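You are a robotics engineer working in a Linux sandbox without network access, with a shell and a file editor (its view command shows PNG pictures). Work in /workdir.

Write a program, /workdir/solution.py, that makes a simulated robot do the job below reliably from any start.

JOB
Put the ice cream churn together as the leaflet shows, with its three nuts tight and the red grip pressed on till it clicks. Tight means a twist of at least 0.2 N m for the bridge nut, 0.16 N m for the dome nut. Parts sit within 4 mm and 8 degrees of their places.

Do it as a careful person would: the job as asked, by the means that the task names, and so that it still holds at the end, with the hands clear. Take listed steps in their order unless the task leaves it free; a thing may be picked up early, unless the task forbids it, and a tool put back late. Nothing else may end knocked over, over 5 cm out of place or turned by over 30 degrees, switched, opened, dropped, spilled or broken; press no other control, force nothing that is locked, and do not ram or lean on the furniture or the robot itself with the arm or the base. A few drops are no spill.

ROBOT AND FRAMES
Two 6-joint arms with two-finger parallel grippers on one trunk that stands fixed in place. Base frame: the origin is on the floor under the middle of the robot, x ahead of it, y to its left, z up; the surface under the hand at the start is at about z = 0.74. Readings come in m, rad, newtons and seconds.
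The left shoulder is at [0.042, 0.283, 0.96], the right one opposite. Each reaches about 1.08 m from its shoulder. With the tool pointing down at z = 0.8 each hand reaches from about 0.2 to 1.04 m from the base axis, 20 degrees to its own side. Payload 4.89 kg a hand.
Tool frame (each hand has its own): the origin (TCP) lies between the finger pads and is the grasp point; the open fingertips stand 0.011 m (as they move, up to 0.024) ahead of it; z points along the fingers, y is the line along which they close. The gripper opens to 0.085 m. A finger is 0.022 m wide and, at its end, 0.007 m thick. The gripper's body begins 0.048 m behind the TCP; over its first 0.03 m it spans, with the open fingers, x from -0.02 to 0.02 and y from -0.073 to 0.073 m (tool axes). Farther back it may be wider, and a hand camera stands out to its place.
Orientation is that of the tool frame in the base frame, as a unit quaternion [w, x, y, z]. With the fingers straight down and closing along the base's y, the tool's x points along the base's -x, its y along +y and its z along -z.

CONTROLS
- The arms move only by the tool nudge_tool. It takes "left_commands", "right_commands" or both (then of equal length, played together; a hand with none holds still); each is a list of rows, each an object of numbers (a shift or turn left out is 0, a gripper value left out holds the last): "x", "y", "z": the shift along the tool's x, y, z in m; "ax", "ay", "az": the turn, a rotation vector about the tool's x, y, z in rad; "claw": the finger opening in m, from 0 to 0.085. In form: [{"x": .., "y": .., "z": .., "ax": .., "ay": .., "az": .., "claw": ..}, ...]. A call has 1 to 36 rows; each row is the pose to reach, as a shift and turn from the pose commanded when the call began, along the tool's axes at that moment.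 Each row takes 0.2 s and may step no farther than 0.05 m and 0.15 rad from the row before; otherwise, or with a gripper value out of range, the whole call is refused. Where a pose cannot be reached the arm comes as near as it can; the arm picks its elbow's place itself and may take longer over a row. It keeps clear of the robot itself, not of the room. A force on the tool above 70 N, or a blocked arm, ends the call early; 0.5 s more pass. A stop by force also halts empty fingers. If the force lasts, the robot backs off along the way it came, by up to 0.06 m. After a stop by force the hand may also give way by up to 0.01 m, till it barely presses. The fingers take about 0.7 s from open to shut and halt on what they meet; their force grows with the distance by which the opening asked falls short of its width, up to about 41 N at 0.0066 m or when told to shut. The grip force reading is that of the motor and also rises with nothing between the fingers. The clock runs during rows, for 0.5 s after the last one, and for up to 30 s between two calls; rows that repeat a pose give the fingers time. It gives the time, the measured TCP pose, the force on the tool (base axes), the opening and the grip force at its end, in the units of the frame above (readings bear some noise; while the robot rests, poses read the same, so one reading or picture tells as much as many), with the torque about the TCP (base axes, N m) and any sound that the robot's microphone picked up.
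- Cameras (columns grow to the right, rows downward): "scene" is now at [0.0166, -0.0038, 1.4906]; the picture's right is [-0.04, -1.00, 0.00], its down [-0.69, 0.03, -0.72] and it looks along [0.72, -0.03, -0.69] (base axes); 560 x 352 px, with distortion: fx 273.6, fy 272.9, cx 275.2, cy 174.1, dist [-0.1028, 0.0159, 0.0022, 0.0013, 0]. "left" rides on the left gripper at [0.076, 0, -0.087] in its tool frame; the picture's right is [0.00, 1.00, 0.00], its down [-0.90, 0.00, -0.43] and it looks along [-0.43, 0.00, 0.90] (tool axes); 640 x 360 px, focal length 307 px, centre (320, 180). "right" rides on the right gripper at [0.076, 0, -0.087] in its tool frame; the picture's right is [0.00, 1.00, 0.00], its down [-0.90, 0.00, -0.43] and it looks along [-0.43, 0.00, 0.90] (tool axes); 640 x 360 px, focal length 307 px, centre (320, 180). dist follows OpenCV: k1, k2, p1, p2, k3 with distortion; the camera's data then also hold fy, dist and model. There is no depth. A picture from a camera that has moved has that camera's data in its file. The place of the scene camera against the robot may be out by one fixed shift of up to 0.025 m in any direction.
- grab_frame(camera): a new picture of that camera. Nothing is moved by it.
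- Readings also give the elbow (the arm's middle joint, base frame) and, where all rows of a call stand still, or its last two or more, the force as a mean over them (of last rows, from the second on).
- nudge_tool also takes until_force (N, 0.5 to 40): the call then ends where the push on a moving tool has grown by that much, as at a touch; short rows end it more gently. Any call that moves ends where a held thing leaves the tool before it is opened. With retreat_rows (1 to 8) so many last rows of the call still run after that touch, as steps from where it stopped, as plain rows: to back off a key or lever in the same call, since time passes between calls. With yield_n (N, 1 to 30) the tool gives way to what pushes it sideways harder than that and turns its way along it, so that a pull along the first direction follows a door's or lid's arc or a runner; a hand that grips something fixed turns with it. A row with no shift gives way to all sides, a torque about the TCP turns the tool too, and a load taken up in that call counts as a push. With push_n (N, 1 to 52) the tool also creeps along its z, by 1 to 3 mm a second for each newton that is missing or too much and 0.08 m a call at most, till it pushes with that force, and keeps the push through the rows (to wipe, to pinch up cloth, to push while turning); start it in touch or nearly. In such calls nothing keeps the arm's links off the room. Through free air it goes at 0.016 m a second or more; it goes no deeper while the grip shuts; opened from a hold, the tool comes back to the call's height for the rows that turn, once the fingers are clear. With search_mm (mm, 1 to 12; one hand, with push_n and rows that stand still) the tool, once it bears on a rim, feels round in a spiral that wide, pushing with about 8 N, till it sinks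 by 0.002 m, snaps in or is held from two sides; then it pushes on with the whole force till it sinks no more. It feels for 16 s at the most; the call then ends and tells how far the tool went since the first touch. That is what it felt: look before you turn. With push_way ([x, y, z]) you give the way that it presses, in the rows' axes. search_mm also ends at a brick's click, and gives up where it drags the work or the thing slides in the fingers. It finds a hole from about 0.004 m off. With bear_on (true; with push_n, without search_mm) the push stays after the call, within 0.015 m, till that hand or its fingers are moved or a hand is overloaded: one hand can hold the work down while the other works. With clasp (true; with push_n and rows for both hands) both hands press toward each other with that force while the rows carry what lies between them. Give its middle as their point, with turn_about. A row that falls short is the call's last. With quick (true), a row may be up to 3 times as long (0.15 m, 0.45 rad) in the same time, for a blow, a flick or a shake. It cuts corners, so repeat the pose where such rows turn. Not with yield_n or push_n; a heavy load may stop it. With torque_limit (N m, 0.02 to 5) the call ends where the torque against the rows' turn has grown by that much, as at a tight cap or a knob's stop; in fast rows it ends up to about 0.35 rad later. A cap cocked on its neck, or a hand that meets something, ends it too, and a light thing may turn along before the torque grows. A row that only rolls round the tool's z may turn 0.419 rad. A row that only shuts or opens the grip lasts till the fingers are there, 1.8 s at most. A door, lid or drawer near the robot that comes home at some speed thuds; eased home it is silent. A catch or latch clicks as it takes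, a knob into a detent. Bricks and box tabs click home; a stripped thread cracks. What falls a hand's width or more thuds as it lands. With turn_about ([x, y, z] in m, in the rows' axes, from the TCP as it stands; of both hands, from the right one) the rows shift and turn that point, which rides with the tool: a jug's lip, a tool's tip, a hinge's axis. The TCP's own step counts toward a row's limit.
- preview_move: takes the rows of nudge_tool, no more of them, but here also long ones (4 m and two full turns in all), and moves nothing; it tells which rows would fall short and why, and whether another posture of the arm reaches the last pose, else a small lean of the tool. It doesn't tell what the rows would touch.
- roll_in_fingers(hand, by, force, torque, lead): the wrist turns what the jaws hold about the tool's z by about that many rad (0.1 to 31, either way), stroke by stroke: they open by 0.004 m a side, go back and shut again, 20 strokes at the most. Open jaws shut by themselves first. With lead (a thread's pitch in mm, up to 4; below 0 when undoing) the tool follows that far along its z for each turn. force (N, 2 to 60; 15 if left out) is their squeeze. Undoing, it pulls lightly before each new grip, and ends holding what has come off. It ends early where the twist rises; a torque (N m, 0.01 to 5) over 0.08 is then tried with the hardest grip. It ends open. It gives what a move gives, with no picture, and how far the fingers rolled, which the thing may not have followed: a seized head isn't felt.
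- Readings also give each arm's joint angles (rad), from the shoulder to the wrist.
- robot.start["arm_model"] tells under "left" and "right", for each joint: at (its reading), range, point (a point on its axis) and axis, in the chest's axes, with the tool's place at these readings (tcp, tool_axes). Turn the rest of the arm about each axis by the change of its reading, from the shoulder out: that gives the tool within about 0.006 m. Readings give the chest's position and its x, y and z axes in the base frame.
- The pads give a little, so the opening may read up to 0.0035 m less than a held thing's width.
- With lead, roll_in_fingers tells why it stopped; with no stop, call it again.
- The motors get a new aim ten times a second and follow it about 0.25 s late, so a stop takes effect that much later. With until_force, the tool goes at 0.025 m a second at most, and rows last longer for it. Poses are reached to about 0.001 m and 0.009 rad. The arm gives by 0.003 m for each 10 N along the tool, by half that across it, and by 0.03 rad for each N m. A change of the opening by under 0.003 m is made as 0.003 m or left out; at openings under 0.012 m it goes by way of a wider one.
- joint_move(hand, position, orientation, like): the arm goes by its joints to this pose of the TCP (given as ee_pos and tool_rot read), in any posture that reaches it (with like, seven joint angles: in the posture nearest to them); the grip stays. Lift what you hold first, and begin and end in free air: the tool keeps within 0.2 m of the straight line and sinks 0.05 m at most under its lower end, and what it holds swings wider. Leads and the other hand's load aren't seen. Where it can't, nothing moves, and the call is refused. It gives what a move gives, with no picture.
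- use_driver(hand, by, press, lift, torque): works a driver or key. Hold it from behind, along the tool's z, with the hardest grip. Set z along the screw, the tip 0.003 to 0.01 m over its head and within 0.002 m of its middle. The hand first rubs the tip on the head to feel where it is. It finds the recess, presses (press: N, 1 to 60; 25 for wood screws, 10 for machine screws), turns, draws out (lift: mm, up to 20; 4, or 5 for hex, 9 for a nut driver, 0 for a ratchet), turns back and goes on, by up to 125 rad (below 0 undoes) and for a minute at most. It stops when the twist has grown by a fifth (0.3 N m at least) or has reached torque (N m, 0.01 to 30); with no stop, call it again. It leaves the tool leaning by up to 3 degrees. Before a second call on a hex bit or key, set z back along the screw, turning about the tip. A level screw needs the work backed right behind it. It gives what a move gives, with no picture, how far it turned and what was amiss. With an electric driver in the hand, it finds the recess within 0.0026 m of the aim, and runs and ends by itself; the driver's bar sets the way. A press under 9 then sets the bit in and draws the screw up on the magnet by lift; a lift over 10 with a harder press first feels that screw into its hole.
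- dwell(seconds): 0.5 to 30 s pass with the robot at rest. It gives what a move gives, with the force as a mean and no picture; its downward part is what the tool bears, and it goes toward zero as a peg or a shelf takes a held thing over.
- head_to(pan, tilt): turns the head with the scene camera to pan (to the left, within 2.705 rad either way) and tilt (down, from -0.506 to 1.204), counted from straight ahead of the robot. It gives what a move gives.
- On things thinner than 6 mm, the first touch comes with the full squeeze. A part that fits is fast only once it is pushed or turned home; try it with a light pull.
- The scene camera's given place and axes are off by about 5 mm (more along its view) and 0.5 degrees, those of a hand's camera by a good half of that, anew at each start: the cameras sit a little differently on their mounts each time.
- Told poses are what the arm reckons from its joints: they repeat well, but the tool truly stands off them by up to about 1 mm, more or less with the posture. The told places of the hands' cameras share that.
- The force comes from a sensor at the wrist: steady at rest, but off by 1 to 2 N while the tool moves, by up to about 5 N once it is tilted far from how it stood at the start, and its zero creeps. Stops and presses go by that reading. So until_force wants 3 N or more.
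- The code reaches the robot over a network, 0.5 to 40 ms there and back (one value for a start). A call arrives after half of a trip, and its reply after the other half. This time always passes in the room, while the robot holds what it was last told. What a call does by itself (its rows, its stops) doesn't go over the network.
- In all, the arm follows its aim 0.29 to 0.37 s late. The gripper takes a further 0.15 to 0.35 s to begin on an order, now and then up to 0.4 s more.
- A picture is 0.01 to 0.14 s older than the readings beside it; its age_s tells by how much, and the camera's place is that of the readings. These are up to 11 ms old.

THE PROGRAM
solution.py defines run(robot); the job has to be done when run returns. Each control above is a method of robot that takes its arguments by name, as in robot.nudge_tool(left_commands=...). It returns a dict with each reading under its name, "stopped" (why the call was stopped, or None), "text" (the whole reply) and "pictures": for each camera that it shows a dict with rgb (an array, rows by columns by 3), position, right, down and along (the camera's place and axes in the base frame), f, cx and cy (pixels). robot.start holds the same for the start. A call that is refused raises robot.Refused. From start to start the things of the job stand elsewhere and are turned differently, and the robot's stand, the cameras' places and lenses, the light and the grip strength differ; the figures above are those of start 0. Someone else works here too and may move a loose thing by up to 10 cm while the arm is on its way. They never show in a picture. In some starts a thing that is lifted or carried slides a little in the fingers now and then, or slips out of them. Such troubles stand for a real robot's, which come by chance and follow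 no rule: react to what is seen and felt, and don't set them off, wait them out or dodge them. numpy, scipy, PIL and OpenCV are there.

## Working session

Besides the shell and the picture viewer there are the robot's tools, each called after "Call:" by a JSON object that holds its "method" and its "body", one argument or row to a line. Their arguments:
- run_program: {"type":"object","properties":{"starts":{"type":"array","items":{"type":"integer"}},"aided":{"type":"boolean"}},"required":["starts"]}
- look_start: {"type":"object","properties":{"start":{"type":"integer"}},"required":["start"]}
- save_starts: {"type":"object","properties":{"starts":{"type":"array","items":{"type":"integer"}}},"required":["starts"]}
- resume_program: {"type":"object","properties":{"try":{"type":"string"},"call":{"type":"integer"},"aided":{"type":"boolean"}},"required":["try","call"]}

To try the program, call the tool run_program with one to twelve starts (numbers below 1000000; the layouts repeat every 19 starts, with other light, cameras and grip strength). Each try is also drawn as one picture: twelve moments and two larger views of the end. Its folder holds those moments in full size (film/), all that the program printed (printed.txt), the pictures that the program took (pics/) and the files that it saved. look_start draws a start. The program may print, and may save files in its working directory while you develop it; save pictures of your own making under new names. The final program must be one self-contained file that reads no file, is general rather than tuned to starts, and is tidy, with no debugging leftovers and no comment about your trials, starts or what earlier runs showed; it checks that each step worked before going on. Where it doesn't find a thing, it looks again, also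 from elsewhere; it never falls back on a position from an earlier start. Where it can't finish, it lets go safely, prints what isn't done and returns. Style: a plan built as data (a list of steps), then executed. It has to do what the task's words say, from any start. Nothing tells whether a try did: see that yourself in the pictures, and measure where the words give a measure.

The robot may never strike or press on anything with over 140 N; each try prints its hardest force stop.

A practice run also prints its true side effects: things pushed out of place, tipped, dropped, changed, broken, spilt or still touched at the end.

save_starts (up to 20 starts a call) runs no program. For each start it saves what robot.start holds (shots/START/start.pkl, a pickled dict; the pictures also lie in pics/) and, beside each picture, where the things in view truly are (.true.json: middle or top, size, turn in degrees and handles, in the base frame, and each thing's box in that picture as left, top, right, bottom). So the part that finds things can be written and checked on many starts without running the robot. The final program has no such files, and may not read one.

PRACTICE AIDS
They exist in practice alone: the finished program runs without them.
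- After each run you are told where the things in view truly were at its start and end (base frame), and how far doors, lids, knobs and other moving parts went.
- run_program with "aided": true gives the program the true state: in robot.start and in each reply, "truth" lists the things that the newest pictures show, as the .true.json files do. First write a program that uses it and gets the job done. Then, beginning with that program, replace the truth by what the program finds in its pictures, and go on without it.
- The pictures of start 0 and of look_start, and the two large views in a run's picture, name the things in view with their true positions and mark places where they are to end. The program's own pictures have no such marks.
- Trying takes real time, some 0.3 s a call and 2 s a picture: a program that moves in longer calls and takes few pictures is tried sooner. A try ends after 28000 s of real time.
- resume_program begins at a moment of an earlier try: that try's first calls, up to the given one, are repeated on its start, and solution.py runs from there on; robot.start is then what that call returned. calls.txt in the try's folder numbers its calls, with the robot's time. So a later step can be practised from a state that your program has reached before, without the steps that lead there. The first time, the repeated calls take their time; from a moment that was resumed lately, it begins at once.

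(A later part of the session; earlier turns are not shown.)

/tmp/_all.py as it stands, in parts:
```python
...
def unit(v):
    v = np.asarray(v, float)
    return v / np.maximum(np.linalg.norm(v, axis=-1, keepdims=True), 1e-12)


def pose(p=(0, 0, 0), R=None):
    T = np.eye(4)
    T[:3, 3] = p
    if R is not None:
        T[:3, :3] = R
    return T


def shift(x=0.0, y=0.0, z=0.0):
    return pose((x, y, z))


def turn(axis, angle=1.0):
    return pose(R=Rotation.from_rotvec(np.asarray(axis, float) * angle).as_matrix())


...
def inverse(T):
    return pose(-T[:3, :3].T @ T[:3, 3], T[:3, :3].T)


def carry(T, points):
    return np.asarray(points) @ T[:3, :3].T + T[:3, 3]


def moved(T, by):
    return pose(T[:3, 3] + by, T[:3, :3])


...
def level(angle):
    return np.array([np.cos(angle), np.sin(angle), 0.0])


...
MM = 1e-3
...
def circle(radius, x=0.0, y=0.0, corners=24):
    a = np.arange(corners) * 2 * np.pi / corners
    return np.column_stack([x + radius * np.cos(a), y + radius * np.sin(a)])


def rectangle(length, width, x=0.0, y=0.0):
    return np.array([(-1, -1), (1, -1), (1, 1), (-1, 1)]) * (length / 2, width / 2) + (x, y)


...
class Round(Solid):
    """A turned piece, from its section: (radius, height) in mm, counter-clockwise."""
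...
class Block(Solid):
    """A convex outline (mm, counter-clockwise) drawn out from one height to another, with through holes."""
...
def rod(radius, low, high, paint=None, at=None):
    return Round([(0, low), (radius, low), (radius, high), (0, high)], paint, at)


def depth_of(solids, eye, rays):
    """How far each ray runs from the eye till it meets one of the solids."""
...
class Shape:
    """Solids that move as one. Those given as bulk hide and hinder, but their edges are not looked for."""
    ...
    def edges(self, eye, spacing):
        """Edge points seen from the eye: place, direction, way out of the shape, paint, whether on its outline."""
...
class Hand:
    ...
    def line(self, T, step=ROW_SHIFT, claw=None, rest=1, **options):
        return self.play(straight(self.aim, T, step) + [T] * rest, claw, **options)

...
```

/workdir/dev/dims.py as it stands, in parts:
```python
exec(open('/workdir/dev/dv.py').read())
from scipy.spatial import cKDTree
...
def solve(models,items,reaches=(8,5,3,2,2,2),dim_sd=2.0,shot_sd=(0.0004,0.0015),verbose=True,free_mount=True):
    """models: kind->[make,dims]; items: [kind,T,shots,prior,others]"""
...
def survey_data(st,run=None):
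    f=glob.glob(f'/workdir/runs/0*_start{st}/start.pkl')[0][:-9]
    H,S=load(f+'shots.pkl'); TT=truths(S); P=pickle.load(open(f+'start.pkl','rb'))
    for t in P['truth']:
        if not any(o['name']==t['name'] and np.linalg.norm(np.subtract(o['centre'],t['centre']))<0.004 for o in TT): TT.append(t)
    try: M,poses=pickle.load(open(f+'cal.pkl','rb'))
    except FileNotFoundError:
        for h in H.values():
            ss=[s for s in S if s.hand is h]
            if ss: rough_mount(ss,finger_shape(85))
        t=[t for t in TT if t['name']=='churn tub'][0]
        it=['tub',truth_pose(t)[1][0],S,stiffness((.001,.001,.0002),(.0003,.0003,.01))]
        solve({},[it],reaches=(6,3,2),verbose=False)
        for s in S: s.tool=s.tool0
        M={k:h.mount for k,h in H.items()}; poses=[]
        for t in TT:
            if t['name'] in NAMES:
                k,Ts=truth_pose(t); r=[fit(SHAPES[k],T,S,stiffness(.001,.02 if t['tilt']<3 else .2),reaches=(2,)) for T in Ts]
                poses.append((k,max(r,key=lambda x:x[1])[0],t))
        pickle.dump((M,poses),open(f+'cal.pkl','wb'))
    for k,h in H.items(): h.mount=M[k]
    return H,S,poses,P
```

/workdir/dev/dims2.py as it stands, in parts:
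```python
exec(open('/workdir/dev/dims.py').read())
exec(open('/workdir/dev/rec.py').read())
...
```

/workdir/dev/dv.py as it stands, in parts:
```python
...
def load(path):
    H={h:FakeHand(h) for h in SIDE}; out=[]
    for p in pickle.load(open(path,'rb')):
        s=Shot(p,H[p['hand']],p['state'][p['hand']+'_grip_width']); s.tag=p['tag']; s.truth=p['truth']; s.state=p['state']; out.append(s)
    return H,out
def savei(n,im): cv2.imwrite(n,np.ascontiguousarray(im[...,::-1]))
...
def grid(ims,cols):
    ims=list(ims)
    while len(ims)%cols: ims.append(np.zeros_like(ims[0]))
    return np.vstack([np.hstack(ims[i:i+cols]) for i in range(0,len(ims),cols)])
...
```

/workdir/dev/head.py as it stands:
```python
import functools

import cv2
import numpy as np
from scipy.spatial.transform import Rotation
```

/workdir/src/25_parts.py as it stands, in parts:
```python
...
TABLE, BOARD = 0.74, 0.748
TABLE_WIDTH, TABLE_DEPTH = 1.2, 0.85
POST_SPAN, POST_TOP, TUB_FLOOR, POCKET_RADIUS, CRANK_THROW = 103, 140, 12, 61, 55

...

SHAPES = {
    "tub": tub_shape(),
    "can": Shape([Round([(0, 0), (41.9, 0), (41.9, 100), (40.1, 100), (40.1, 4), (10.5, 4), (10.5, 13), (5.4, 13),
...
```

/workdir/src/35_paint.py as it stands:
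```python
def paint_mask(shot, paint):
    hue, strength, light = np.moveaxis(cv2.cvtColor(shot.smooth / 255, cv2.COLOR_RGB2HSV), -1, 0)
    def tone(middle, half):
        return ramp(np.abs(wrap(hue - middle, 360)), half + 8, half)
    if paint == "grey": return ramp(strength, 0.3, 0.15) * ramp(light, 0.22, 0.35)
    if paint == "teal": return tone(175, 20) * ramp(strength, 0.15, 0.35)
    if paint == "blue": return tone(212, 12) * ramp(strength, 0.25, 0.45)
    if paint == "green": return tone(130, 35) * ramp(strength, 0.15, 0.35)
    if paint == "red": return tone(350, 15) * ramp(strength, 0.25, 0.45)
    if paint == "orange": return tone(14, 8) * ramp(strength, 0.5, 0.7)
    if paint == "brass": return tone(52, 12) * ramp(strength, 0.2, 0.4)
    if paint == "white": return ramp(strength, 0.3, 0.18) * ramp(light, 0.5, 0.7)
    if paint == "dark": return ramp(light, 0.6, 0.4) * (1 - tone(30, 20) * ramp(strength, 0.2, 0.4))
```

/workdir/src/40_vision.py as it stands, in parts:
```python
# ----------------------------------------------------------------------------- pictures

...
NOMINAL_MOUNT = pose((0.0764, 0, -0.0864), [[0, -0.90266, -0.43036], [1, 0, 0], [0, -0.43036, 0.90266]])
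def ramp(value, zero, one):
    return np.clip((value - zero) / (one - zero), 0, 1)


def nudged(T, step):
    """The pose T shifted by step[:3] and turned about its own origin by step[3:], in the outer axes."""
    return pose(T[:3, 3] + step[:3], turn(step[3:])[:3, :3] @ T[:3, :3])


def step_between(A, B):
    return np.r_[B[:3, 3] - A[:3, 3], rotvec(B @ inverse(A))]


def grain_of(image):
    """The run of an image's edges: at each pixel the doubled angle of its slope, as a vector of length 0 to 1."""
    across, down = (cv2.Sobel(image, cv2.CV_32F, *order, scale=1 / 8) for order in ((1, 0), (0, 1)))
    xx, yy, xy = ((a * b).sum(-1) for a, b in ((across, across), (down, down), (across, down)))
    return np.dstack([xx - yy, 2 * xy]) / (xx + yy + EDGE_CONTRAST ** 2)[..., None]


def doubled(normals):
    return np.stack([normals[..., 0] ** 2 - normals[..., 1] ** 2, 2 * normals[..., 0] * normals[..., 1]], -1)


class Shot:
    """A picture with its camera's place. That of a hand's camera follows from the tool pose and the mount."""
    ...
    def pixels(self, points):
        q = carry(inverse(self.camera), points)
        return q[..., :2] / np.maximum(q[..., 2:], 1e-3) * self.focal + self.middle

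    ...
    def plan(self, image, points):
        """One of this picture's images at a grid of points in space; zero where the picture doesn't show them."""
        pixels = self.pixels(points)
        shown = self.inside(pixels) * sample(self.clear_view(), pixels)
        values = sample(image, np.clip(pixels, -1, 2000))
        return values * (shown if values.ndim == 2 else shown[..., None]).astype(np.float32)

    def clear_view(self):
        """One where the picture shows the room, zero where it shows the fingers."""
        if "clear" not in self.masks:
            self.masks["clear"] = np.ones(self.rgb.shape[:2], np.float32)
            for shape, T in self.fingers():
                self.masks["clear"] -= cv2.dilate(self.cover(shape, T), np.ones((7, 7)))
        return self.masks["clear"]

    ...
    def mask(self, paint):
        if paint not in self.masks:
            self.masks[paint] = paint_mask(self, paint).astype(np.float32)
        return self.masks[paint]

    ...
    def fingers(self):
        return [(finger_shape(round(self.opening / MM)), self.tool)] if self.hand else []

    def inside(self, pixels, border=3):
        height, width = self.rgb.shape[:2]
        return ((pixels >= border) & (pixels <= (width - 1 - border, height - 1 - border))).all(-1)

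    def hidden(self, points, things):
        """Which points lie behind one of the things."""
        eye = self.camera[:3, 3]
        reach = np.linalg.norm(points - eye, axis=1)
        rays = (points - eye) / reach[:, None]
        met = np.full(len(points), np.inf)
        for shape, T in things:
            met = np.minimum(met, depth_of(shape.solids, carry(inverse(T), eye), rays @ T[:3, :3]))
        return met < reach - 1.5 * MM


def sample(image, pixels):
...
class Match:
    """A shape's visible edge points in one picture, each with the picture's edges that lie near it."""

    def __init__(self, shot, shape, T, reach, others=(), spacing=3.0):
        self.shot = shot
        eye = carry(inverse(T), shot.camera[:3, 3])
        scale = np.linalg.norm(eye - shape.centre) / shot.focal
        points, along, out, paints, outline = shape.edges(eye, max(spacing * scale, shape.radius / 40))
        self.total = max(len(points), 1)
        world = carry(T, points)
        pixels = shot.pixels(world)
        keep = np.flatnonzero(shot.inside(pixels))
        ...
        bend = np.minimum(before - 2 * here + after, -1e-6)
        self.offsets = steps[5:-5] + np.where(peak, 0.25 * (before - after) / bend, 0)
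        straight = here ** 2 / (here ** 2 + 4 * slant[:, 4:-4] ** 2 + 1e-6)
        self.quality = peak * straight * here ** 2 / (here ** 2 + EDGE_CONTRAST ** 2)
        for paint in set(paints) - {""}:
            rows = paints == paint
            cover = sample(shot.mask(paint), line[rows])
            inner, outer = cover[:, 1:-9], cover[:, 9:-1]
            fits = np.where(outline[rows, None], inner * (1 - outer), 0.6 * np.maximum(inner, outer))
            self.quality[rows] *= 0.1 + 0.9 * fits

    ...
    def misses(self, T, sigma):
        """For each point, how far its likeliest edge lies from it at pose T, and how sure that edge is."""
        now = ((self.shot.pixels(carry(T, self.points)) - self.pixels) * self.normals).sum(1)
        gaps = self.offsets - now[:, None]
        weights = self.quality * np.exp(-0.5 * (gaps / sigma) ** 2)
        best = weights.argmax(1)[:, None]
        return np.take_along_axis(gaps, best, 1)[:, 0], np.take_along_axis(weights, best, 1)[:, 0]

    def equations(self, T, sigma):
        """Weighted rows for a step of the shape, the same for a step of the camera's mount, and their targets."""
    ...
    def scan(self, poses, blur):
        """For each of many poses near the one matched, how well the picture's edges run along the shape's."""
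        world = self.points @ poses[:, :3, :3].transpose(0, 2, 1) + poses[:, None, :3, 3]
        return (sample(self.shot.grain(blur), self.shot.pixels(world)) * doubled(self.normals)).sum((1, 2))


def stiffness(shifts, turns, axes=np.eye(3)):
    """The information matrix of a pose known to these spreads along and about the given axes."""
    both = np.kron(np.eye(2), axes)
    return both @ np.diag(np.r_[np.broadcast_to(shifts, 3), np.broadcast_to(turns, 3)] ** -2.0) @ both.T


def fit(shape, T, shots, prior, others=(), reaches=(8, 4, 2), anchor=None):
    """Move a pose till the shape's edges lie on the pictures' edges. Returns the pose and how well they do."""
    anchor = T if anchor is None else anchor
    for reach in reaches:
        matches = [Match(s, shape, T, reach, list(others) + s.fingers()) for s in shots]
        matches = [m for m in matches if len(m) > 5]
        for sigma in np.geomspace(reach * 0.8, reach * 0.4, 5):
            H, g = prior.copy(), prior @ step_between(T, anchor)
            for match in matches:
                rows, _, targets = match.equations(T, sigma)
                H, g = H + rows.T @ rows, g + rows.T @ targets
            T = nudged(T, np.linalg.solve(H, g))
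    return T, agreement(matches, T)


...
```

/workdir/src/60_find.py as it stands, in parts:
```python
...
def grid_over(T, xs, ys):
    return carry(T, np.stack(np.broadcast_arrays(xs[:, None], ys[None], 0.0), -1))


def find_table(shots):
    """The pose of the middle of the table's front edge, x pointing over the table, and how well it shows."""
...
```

View /workdir/v/a.png

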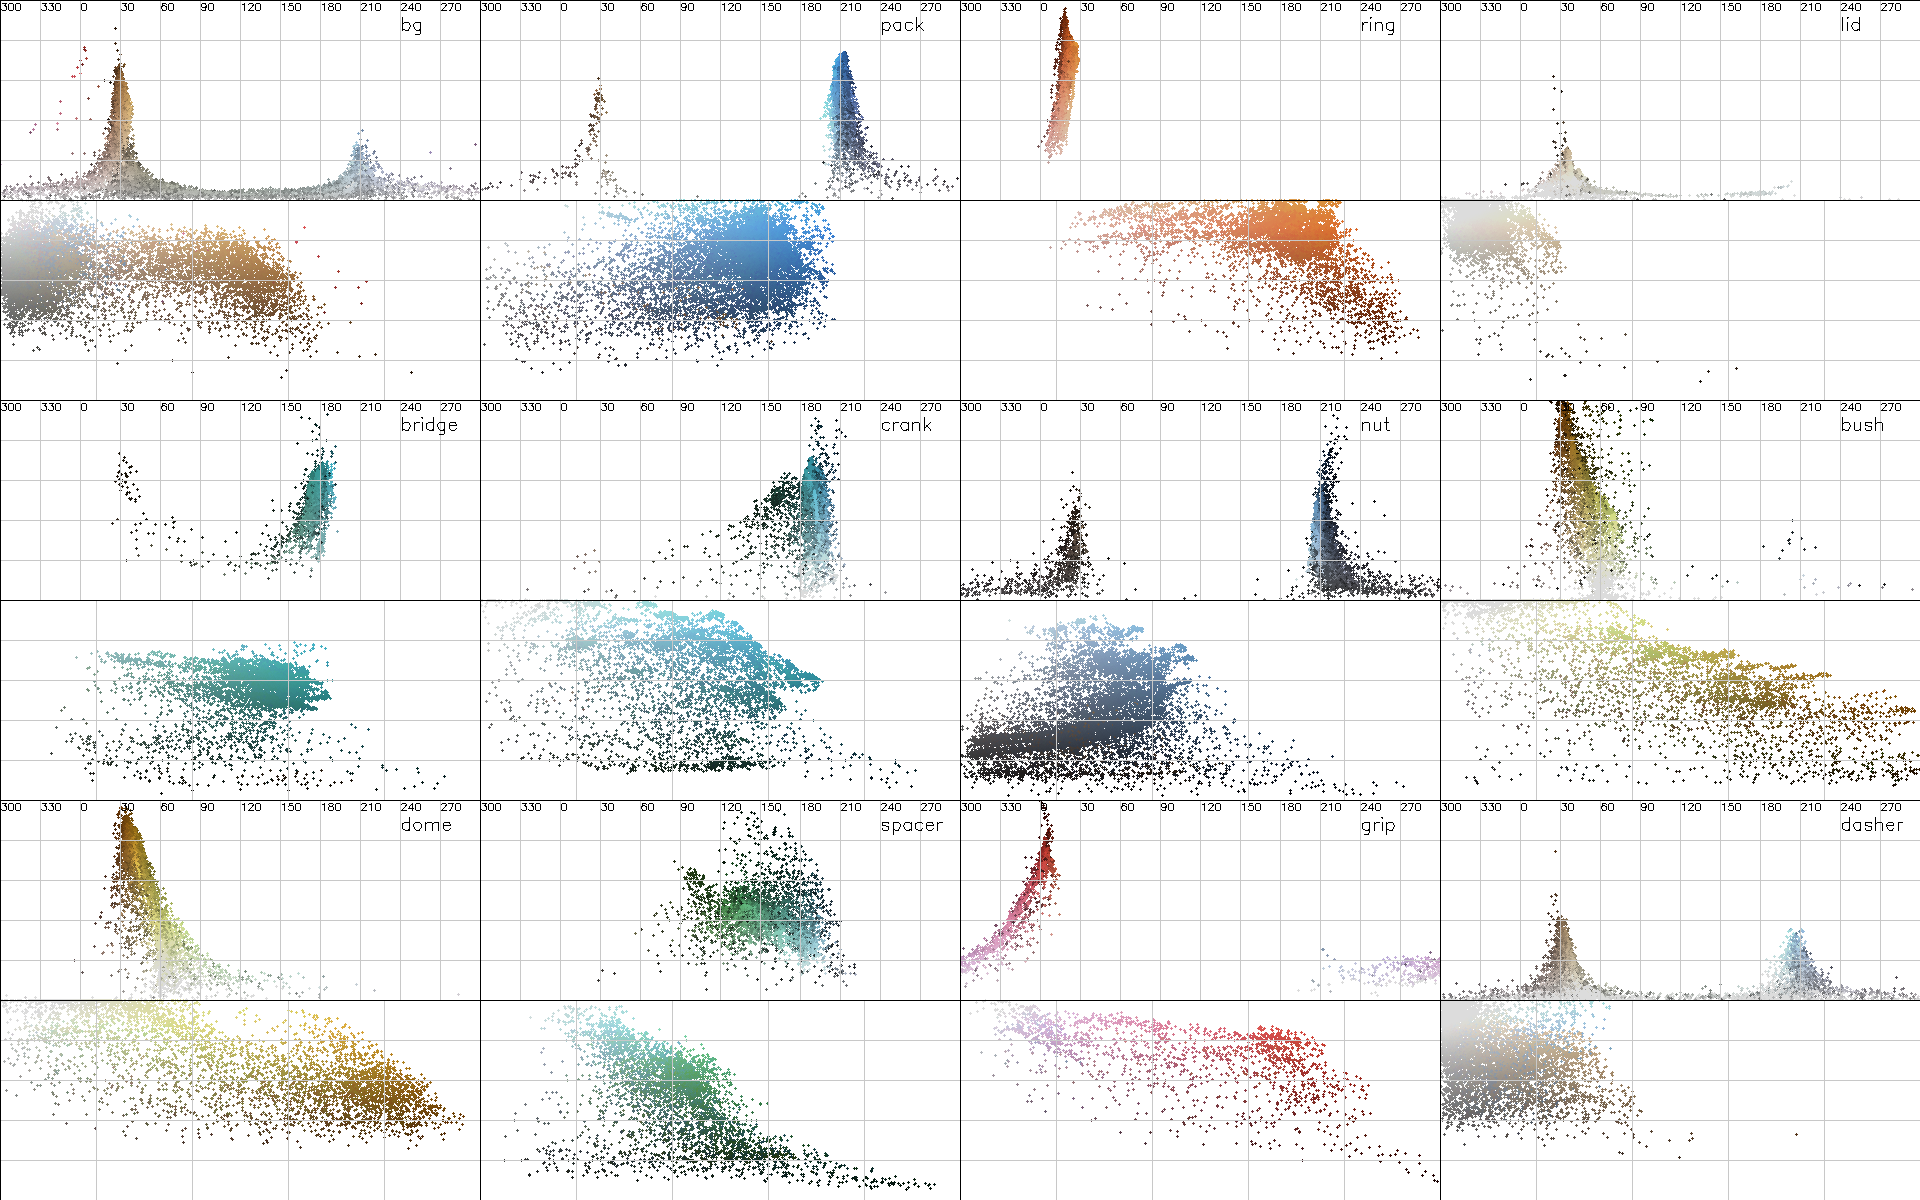

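```bash
cd /workdir && cat > /tmp/b.py <<'E'
exec(open('/workdir/dev/dv.py').read())
D=pickle.load(open('dev/px.pkl','rb')); ims=[]
def feat(px):
    r,g,b=px.T; v=px.max(1); return (r-b)/(v+20),(g-(r+b)/2)/(v+20),v/255
for ks in (('bg',),('pack','ring','bridge','dome'),('nut','grip','bush'),('crank','lid'),('spacer','tub'),('bg','grip','ring','spacer')):
    im=np.full((640,640,3),255,np.uint8)
    for k in ks:
        px=D[k][:,:3]; w,t,v=feat(px)
        for a,b,c,col in list(zip(w,t,v,px))[::max(1,len(px)//15000)]:
            col=tuple(float(x) for x in np.minimum(col,220)); cv2.circle(im,(int(320+a*400),int(200-b*500)),1,col,-1)
            if k==ks[0] or k=='lid': cv2.circle(im,(int(320+a*400),int(640-c*240)),1,col,-1)
    for f in np.arange(-.6,.7,.2): x=int(320+f*400); cv2.line(im,(x,0),(x,640),(200,200,200)); cv2.putText(im,'%.1f'%f,(x,10),0,.35,(0,0,0))
    for f in np.arange(-.3,.4,.1): y=int(200-f*500); cv2.line(im,(0,y),(640,y),(200,200,200)); cv2.putText(im,'%.1f'%f,(0,y),0,.35,(0,0,0))
    for f in (.2,.4,.6,.8): y=int(640-f*240); cv2.line(im,(0,y),(640,y),(200,200,200)); cv2.putText(im,'%.1f'%f,(0,y),0,.35,(0,0,0))
    cv2.putText(im,' '.join(ks),(400,30),0,.5,(0,0,0)); cv2.rectangle(im,(0,0),(640,400),(0,0,0)); ims.append(im)
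savei('v/a.png',grid(ims,3))
E
python3 /tmp/b.py
```

```text
(no output)
```

View /workdir/v/a.png

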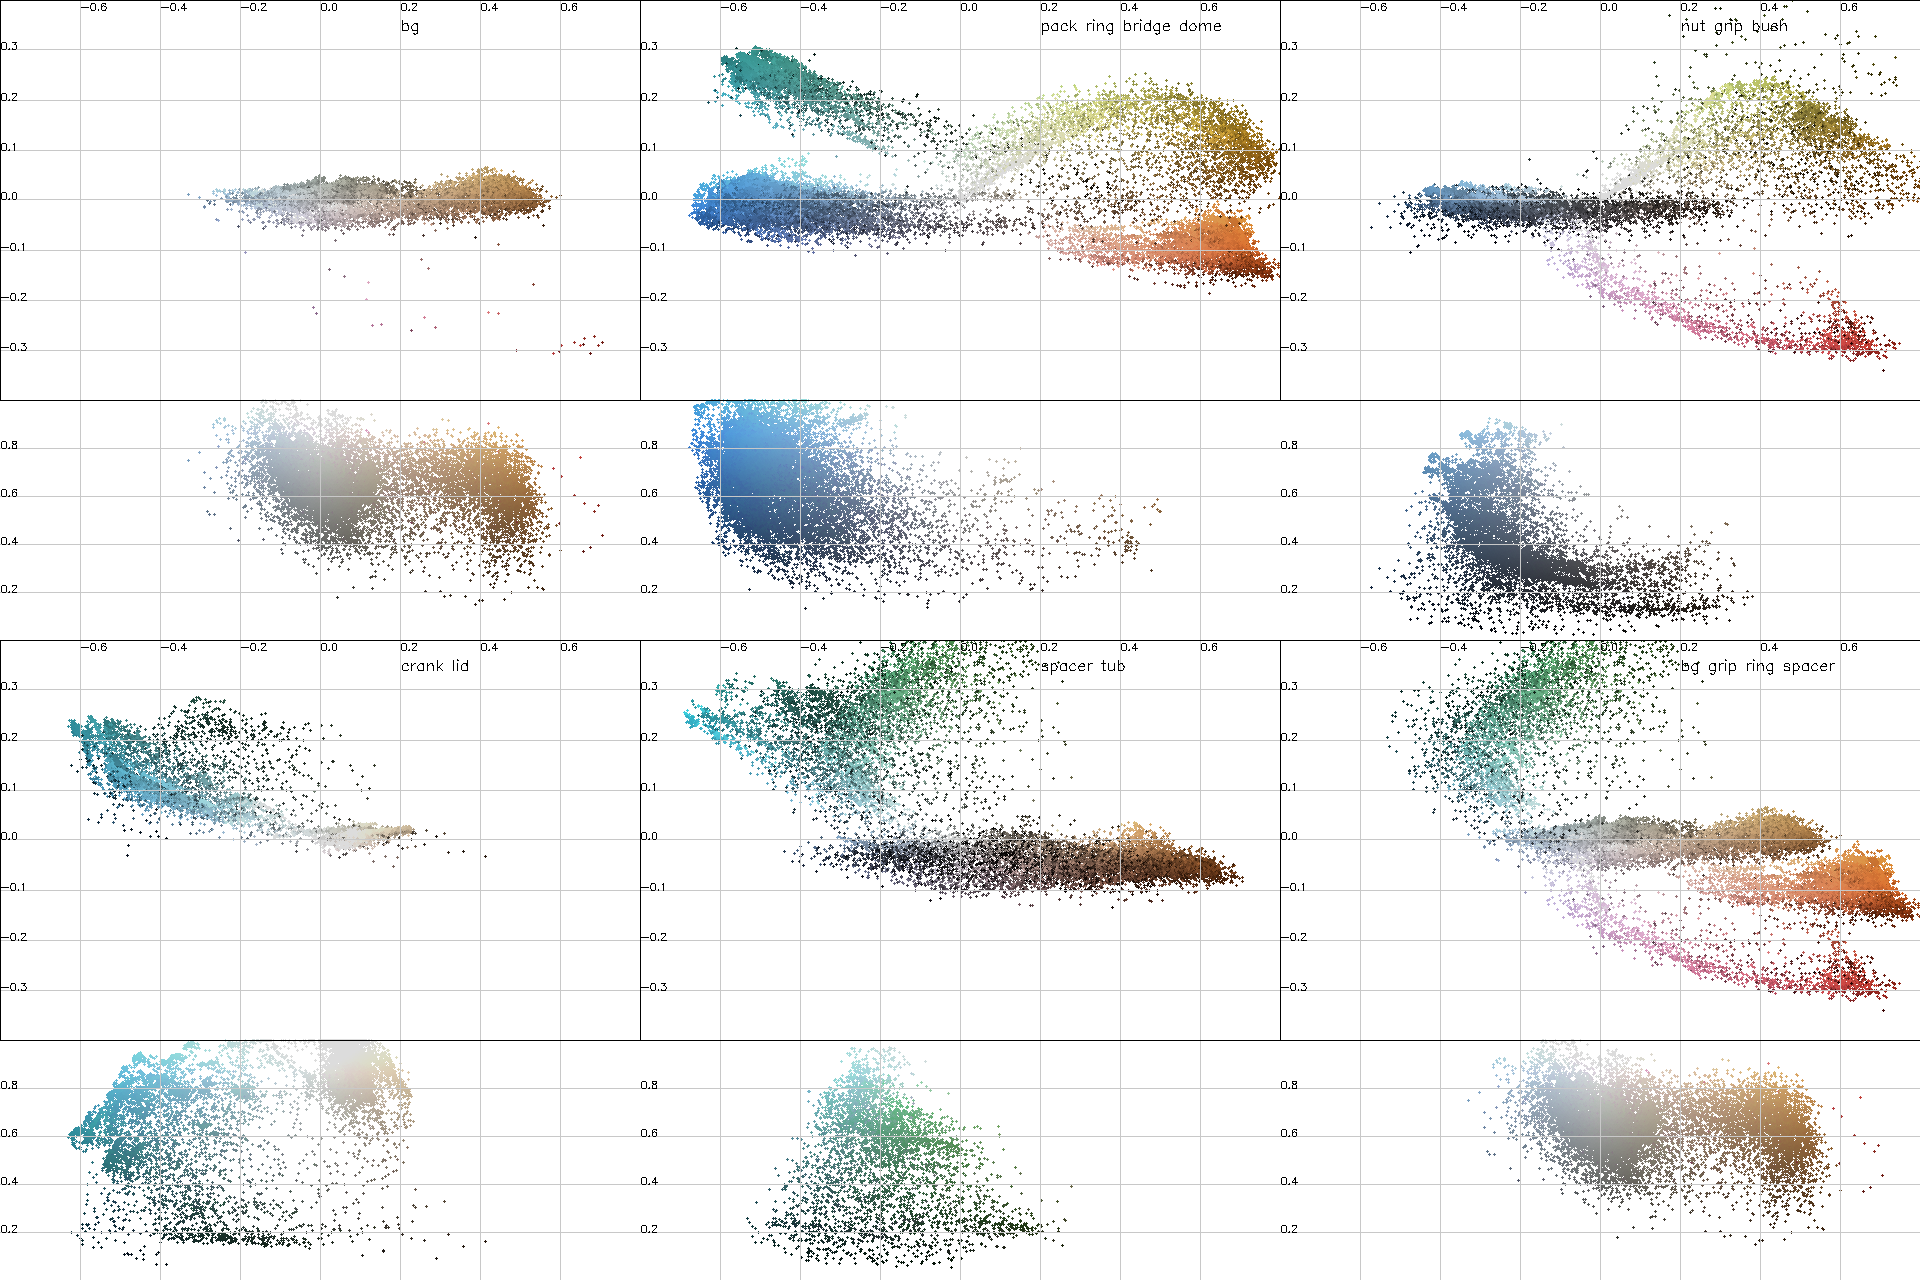

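```bash
cd /workdir && rm src/35_paint.py && python3 - <<'E'
p='src/40_vision.py'; s=open(p).read()
s=s.replace('''def nudged(T, step):''','''# Each paint is told by how warm (red less blue), how tinted (green less the two) and how light a pixel is.
PAINTS = {
    "grey": lambda warm, tint, light: ramp(np.abs(warm), 0.27, 0.13) * ramp(light, 0.22, 0.35),
    "white": lambda warm, tint, light: ramp(np.abs(warm - 0.06), 0.27, 0.17) * ramp(light, 0.62, 0.8),
    "green": lambda warm, tint, light: ramp(tint - 0.1 * warm, 0.05, 0.11) * ramp(warm, 0.2, 0.05),
    "blue": lambda warm, tint, light: ramp(warm, -0.15, -0.35) * ramp(tint, 0.13, 0.08),
    "orange": lambda warm, tint, light: ramp(0.12 * warm - tint, 0.06, 0.11) * ramp(tint, -0.23, -0.17) * ramp(warm, 0.1, 0.25),
    "red": lambda warm, tint, light: ramp(tint + 0.12 * np.maximum(warm, 0), -0.06, -0.12),
    "brass": lambda warm, tint, light: np.maximum(ramp(tint, 0.04, 0.1), ramp(warm + tint, 0.56, 0.68)) * ramp(warm, -0.05, 0.05),
    "dark": lambda warm, tint, light: ramp(light + 0.9 * warm, 0.52, 0.36) * ramp(np.abs(tint), 0.13, 0.08),
}


def nudged(T, step):''',1)
s=s.replace('''            self.masks[paint] = paint_mask(self, paint).astype(np.float32)
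''','''            red, green, blue = np.moveaxis(self.smooth, -1, 0)
            light = np.maximum(np.maximum(red, green), blue)
            warm, tint = (red - blue) / (light + 20), (green - (red + blue) / 2) / (light + 20)
            self.masks[paint] = PAINTS[paint](warm, tint, light / 255).astype(np.float32)
''')
s=s.replace("self.quality[rows] *= 0.1 + 0.9 * fits","self.quality[rows] *= 1 - strictness * (1 - fits)")
s=s.replace("others=(), spacing=3.0):","others=(), spacing=3.0, strictness=0.75):")
s=s.replace("fits = np.where(outline[rows, None], inner * (1 - outer), 0.6 * np.maximum(inner, outer))","fits = np.where(outline[rows, None], inner * (1 - 0.7 * outer), 0.8 * np.maximum(inner, outer))")
a=s.index('def fit(shape'); 
s=s[:a]+'''def matches_for(shape, T, shots, reach, others=(), strictness=0.75):
    matches = [Match(s, shape, T, reach, [*others, *s.fingers()], strictness=strictness) for s in shots if s.faces(shape, T)]
    return [m for m in matches if len(m) > 5]


def fit(shape, T, shots, prior, others=(), reaches=(8, 4, 2), anchor=None):
    """Move a pose till the shape's edges lie on the pictures' edges. Returns the pose and the last matches."""
    anchor = T if anchor is None else anchor
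    for reach in reaches:
        matches = matches_for(shape, T, shots, reach, others, 0.75 if reach > 1.9 else 0.3)
        for sigma in np.geomspace(reach * 0.8, reach * 0.4, 5):
            H, g = prior.copy(), prior @ step_between(T, anchor)
            for match in matches:
                rows, _, targets = match.equations(T, sigma)
                H, g = H + rows.T @ rows, g + rows.T @ targets
            T = nudged(T, np.linalg.solve(H, g))
    return T, matches


def agreement(matches, T, slack=1.0):
    """The share of the edge points that lie on a fitting edge of the pictures."""
    return float(sum(m.misses(T, slack)[1].sum() for m in matches) / (sum(len(m) for m in matches) + 15))


def centre_mount(hand, shots):
    """Shift a hand's camera till its picture of the finger pads matches."""
    for span, blur in ((13, 2.0), (3, 0.7)):
        along = np.linspace(-span, span, 13) * MM
        shifts = np.array([shift(x, y, z) for x in along for y in along for z in along])
        score = sum(Match(s, s.fingers()[0][0], s.tool, 1, spacing=4).scan(s.tool @ shifts, blur) for s in shots)
        hand.mount = moved(hand.mount, -shifts[score.argmax(), :3, 3])


def calibrate(hand, shots, landmarks):
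    """Fit how a camera sits on its hand, from the finger pads and from level things at known heights."""
    poses = [T for _, T in landmarks]
    size = 6 * (len(poses) + 1)
    for reach in (5, 3, 2, 1.5):
        pads = [Match(s, s.fingers()[0][0], s.tool, min(reach, 3)) for s in shots if s.opening > 0.08]
        seen = [matches_for(shape, T, shots, reach) for (shape, _), T in zip(landmarks, poses)]
        for sigma in np.geomspace(reach * 0.7, reach * 0.4, 4):
            H, g = np.zeros((size, size)), np.zeros(size)
            H[:6, :6] = stiffness(0.004, 0.006)
            g[:6] = H[:6, :6] @ step_between(hand.mount, NOMINAL_MOUNT)
            for match in pads:
                _, rows, targets = match.equations(match.shot.tool, min(sigma, 1.2))
                H[:6, :6] += rows.T @ rows
                g[:6] += rows.T @ targets
            for i, (matches, T) in enumerate(zip(seen, poses)):
                own, prior = np.arange(6) + 6 * (i + 1), stiffness((0.01, 0.01, 0.0004), (0.0005, 0.0005, 0.05))
                H[np.ix_(own, own)] += prior
                g[own] += prior @ step_between(T, landmarks[i][1])
                for match in matches:
                    by_shape, by_mount, targets = match.equations(T, sigma)
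                    rows, both = np.hstack([by_mount, by_shape]), np.r_[:6, own]
                    H[np.ix_(both, both)] += rows.T @ rows
                    g[both] += rows.T @ targets
            steps = np.linalg.solve(H, g).reshape(-1, 6)
            hand.mount = nudged(hand.mount, steps[0])
            poses = [nudged(T, step) for T, step in zip(poses, steps[1:])]


'''
s=s.replace('''    def hidden(self, points, things):''','''    def faces(self, shape, T):
        """Whether any of a shape may be in the picture."""
        depth = carry(inverse(self.camera), carry(T, shape.centre))[2]
        return depth > 0.02 and self.inside(self.pixels(carry(T, shape.centre)), -1.3 * shape.radius / depth * self.focal)

    def hidden(self, points, things):''')
s=s.replace('''        for shape, T in things:
            met = np.minimum(met, depth_of(shape.solids, carry(inverse(T), eye), rays @ T[:3, :3]))
''','''        for shape, T in things:
            to = carry(T, shape.centre) - eye
            if len(rays) and to @ to - (rays @ to).max() ** 2 < shape.radius ** 2:
                met = np.minimum(met, depth_of(shape.solids, carry(inverse(T), eye), rays @ T[:3, :3]))
''')
open(p,'w').write(s)
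p='src/25_parts.py'; s=open(p).read()
s=s.replace('"teal"','"green"')
s=s.replace('''SHAPES = {
''','''def board_shape(fixtures):
    return Shape([Block(rectangle(320, 290), 0, 8), *fixtures])


SHAPES = {
    "table": Shape([Block(rectangle(TABLE_DEPTH / MM, TABLE_WIDTH / MM, TABLE_DEPTH / MM / 2), -30, 0)]),
    "leaflet": Shape([Block(rectangle(297, 420, 148.5), -3, 0, at=turn(Y, -LEAFLET_SLOPE))]),
    "parts board": board_shape([Block(rectangle(6, 40, x, y), 8, 24) for x in (44, 72, 114, 142) for y in (27, 115)]
                               + [Block(rectangle(40, 8, -128, y), 8, 16) for y in (-65, 65)]),
    "fittings board": board_shape([Round([(5.5, 8), (12, 8), (12, 22), (5.5, 22)], at=shift(0.108, 0.1)),
                                   rod(4.5, 8, 18, at=shift(-0.015, 0.1))]),
''').replace("TABLE_WIDTH, TABLE_DEPTH = 1.2, 0.85\n","TABLE_WIDTH, TABLE_DEPTH, LEAFLET_SLOPE = 1.2, 0.85, np.radians(62)\n")
open(p,'w').write(s)
E
cat >> src/60_find.py <<'E'
def lying(*degrees, about=X):
    return [turn(about, np.radians(d)) for d in degrees]


UPRIGHT = [np.eye(4)]
# The ways a thing can rest, each with the turn after which it looks the same and the steps in which that is tried.
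RESTS = {
    "leaflet": [(R, 360, 60) for R in UPRIGHT],
    "parts board": [(R, 360, 90) for R in UPRIGHT],
    "fittings board": [(R, 360, 90) for R in UPRIGHT],
    "tub": [(R, 180, 24) for R in UPRIGHT],
    "bridge": [(R, 180, 45) for R in lying(0, 90)],
    "pack": [(R, 180, 12) for R in lying(0, 90) + lying(90, about=Y)],
    "can": [(R, 0, 1) for R in lying(0, 180)] + [(R, 360, 24) for R in lying(10, 90)],
    "ring": [(R, 0, 1) for R in lying(0, 180)],
    "lid": [(R, 0, 1) for R in lying(0, 180)],
    "dasher": [(R, 90, 8) for R in UPRIGHT] + [(R @ turn(Z, np.pi / 4), 360, 60) for R in lying(90)],
    "crank": [(R, 360, 30) for R in lying(0, 90, -90, 150)],
    "grip": [(R, 0, 1) for R in lying(0, 180)] + [(R, 360, 16) for R in lying(88)],
    "nut": [(R, 0, 1) for R in lying(0, 180)] + [(R, 360, 10) for R in lying(43, 90)],
    "bush": [(R, 0, 1) for R in lying(0, 180)] + [(R, 360, 10) for R in lying(35, 90)],
    "dome": [(R, 0, 1) for R in lying(0, 180)] + [(R, 360, 8) for R in lying(30, 90, 135)],
    "spacer": [(R, 0, 1) for R in UPRIGHT] + [(R, 360, 8) for R in lying(35)] + [(R, 180, 6) for R in lying(90)],
}
SUPPORT = {"leaflet": TABLE, "parts board": TABLE, "fittings board": TABLE, "tub": TABLE, "bridge": 0.754}


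def set_on(shape, R, place):
    """The pose with orientation R whose middle is over a place and whose lowest point is at that place's height."""
    low = (shape.points @ R[2, :3]).min()
    return pose(np.subtract(place, (*(R[:2, :3] @ shape.centre), low)), R[:3, :3])


@functools.cache
def rest_poses(kind):
    return [set_on(SHAPES[kind], turn(Z, np.radians(period) * k / count) @ R, (0, 0, 0))
            for R, period, count in RESTS[kind] for k in range(count)]


CELL, LEVEL, MARGIN = 0.003, 0.008, 85


@functools.cache
def probes(kind, index):
    """Where a resting thing, seen from above, has edges and paint: cell, level and weight, by kind of map."""
    shape, T = SHAPES[kind], rest_poses(kind)[index]
    points, along, out, paints, outline = shape.edges(carry(inverse(T), (0, 0, 2.0)), 2 * MM)
    points, along, out = carry(T, points), along @ T[:3, :3].T, out @ T[:3, :3].T
    rows = np.flatnonzero(np.abs(along[:, 2]) < 0.5)
    rows = rows[np.unique(np.linspace(0, len(rows) - 1, 70).astype(int))]
    normals = unit(along[rows, 1::-1] * (1, -1))
    normals *= np.where((normals * out[rows, :2]).sum(1) < 0, -1, 1)[:, None]
    levels = np.round((points[rows, 2] + SUPPORT.get(kind, 0.745) - TABLE) / LEVEL).astype(int)
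    found = []
    for point, normal, level_, paint, rim in zip(points[rows, :2], normals, levels, paints[rows], outline[rows]):
        cells = np.round((point + np.outer((0, -3, 5), normal) * MM) / CELL).astype(int)
        across, slanted = doubled(normal[::-1]) / len(rows)
        found += [("across", level_, *cells[0], across), ("slanted", level_, *cells[0], slanted)]
        if paint and rim:
            share = 0.6 / (outline[rows] & (paints[rows] != "")).sum()
            found += [(paint, level_, *cells[1], share), (paint, level_, *cells[2], -0.7 * share)]
    return found


class PlanView:
    """Several pictures laid over one another as seen from above, level by level."""

    def __init__(self, shots, corner, length, width):
        self.shots, self.corner, self.maps = shots, corner, {}
        self.size = round(length / CELL), round(width / CELL)

    def layer(self, name, level_):
        if (name, level_) not in self.maps:
            fine = (np.arange(2 * count) / 2 - 0.25 for count in self.size)
            grid = grid_over(self.corner @ shift(z=level_ * LEVEL), *(CELL * steps for steps in fine))
            total = seen = 0
            for shot in self.shots:
                if name in PAINTS:
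                    total += shot.plan(shot.mask(name), grid[::2, ::2])[..., None]
                    seen += shot.plan(shot.clear_view(), grid[::2, ::2])
                else:
                    shown = cv2.erode(shot.plan(shot.clear_view(), grid), np.ones((5, 5)))
                    total += cv2.resize(grain_of(shot.plan(shot.smooth, grid)) * shown[..., None], self.size[::-1], interpolation=cv2.INTER_AREA)
                    seen += shown[::2, ::2]
            for k, key in enumerate([name] if name in PAINTS else ["across", "slanted"]):
                self.maps[key, level_] = np.pad(cv2.GaussianBlur(total[..., k] / (seen + 0.5), (0, 0), 0.7), MARGIN)
        return self.maps[name, level_]

    def candidates(self, kind, taken=(), count=6, rests=None):
        """The likeliest poses of a kind of thing, away from those given as taken."""
        rows, columns = self.size
        best, which = np.full(self.size, -1.0, np.float32), np.zeros(self.size, int)
        for index in rests or range(len(rest_poses(kind))):
            votes = np.zeros(self.size, np.float32)
            for name, level_, i, j, weight in probes(kind, index):
                window = self.layer(name, level_)[MARGIN + i:MARGIN + i + rows, MARGIN + j:MARGIN + j + columns]
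                cv2.scaleAdd(window, float(weight), votes, votes)
            which[votes > best] = index
            best = np.maximum(best, votes)
        for shape, T in taken:
            cells = carry(inverse(self.corner) @ T, shape.skin)[:, 1::-1] / CELL
            cv2.fillConvexPoly(best, cv2.convexHull(np.round(cells).astype(np.int32)), -1)
        found = []
        for _ in range(count):
            i, j = np.unravel_index(best.argmax(), self.size)
            height = SUPPORT.get(kind, 0.745) - TABLE
            found.append((float(best[i, j]), self.corner @ shift(i * CELL, j * CELL, height) @ rest_poses(kind)[which[i, j]]))
            cv2.circle(best, (int(j), int(i)), int(np.clip(SHAPES[kind].radius / 2 / CELL, 4, 10)), -1, -1)
        return found


E
cat > /tmp/a.py <<'E'
exec(open('/workdir/dev/dims.py').read())
for st in range(19,29):
    H,S,poses,P=survey_data(st); T0,_=find_table([Shot(P['pictures']['scene'])]); t0=time.time()
    V=PlanView(S,T0@shift(-0.03,-0.63),0.68,1.26); line=[]
    for k in ('tub','bridge','pack','can','ring','lid','dasher','crank','grip','nut','bush','dome','spacer'):
        tr=[carry(T,SHAPES[q].centre) for q,T,t in poses if q==k]
        taken=[(SHAPES[q],T) for q,T,t in poses if q!=k and not {q,k}=={'bush','dome'} and list(RESTS).index(q)<list(RESTS).index(k)]
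        c=V.candidates(k,taken,6 if k in('pack',) else 4)
        line.append(k+':'+' '.join('%.0f%s'%(100*v,'*' if any(np.linalg.norm(carry(T,SHAPES[k].centre)-p)<0.012 for p in tr) else '') for v,T in c))
    print(st,'|'.join(line),round(time.time()-t0))
E
sed -i 's/poses.append((k,max(r,key=lambda x:x\[1\])\[0\],t))/poses.append((k,max(r,key=lambda x:agreement(x[1],x[0]))[0],t))/' dev/dims.py; time python3 /tmp/a.py
```

```text
19 tub:50* 39 34 34|bridge:89* 65 64 55|pack:90* 85* 79* 71* 55 48|can:59* 23 22 22|ring:90* 43 34 28|lid:85* 40 33 29|dasher:38 32 30 29|crank:73* 44 42 42|grip:85 54 51 35|nut:70* 58* 47 47|bush:59 59* 48 36|dome:77* 63 54 46|spacer:76* 48 46 44 19
20 tub:53* 38 32 31|bridge:98* 77 73 63|pack:86* 85* 81* 73* 46 43|can:53* 25 25 25|ring:95* 38 37 32|lid:84* 29 29 28|dasher:38 37 32 32*|crank:67* 46 45 44|grip:68 46 42 36|nut:55* 52* 43 42|bush:58* 43 38 35|dome:60 52* 44 44|spacer:71* 42 42 41 15
21 tub:48 33 32 31|bridge:97* 74 71 60|pack:81* 77* 76* 73* 45 38|can:56* 28 23 21|ring:86* 36 28 24|lid:86* 31 29 27|dasher:38 37 29* 26|crank:85* 52 47 46|grip:72* 47 37 35|nut:70* 65* 53 42*|bush:65* 58 46 35|dome:77* 71 49 45|spacer:77* 50 49 44 15
22 tub:54* 35 35 33|bridge:100* 77 73 62|pack:90* 85* 76* 71* 52 49|can:61* 31 31 26|ring:93* 34 31 27|lid:87* 31 30 29|dasher:33 32 30 30*|crank:75* 56 53 49|grip:81 55 48 32|nut:77* 72* 52 49|bush:74* 55 46 35|dome:78 69* 51 44|spacer:74* 43 43 42 14
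23 tub:59* 30 30 29|bridge:87* 69 68 58|pack:88* 79* 71* 70* 42 41|can:50* 27 27 25|ring:98* 38 27 26|lid:85* 32 30 30|dasher:40* 35 34 32|crank:77* 43 42 42|grip:70 44 41 38|nut:69* 64* 50 49|bush:69* 57 39 39|dome:73 64* 45 43|spacer:72* 52 50 49 15
24 tub:52* 41 35 33|bridge:92* 68 68 58|pack:77* 73* 72* 69* 44 42|can:60* 26 22 22|ring:90* 40 34 29|lid:83* 28 25 24|dasher:29* 28 27 26|crank:72* 43 43 41|grip:72 52 47 33|nut:71* 71* 50 41|bush:82* 61 37 37*|dome:81 67* 46* 44|spacer:64* 44 43 40 14
25 tub:49* 32 30 29|bridge:100* 76 75 60|pack:84* 80* 76* 71* 47 45|can:63* 23 22 22|ring:98* 41 32 26|lid:91* 31 31 27|dasher:38 35 32 30|crank:80* 45 44 43|grip:71* 51 43* 34|nut:76* 68* 47 44|bush:79* 53 46 38*|dome:77 61* 45 44|spacer:74* 49 47 45 14
26 tub:49* 39 31 30|bridge:103* 77 75 63|pack:84* 80* 80* 70* 49 45|can:57* 25 23 22|ring:88* 37 37 31|lid:90* 29 27 27|dasher:31* 30 27 27|crank:75* 54 53 50|grip:87* 56 53 35|nut:69* 67* 45 44|bush:65* 63 41 34|dome:75* 74 51 44|spacer:70* 42 36 36 15
27 tub:44* 37 33 32|bridge:103* 75 74 62|pack:84* 75* 74* 68* 42 38|can:45* 26 25 23|ring:87* 43 37 34|lid:88* 28 25 23|dasher:39 38 37 29|crank:71* 46 46 42|grip:73 43 42 36|nut:72* 67* 53 44|bush:66* 54 48 36|dome:66 58* 52 45|spacer:68* 43 39 38 16
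28 tub:47* 35 33 30|bridge:90* 70 68 58|pack:87* 86* 86* 79* 52 49|can:64* 30 29 25|ring:99* 33 27 25|lid:79* 29 26 26|dasher:33 31 29* 29|crank:77* 50 49 49|grip:78 50 49 38|nut:71* 54* 47 44|bush:66* 57 48 34|dome:73* 69 54 48|spacer:76* 46 45 43 17
real	2m46.551s
user	2m54.151s
sys	0m2.035s
```

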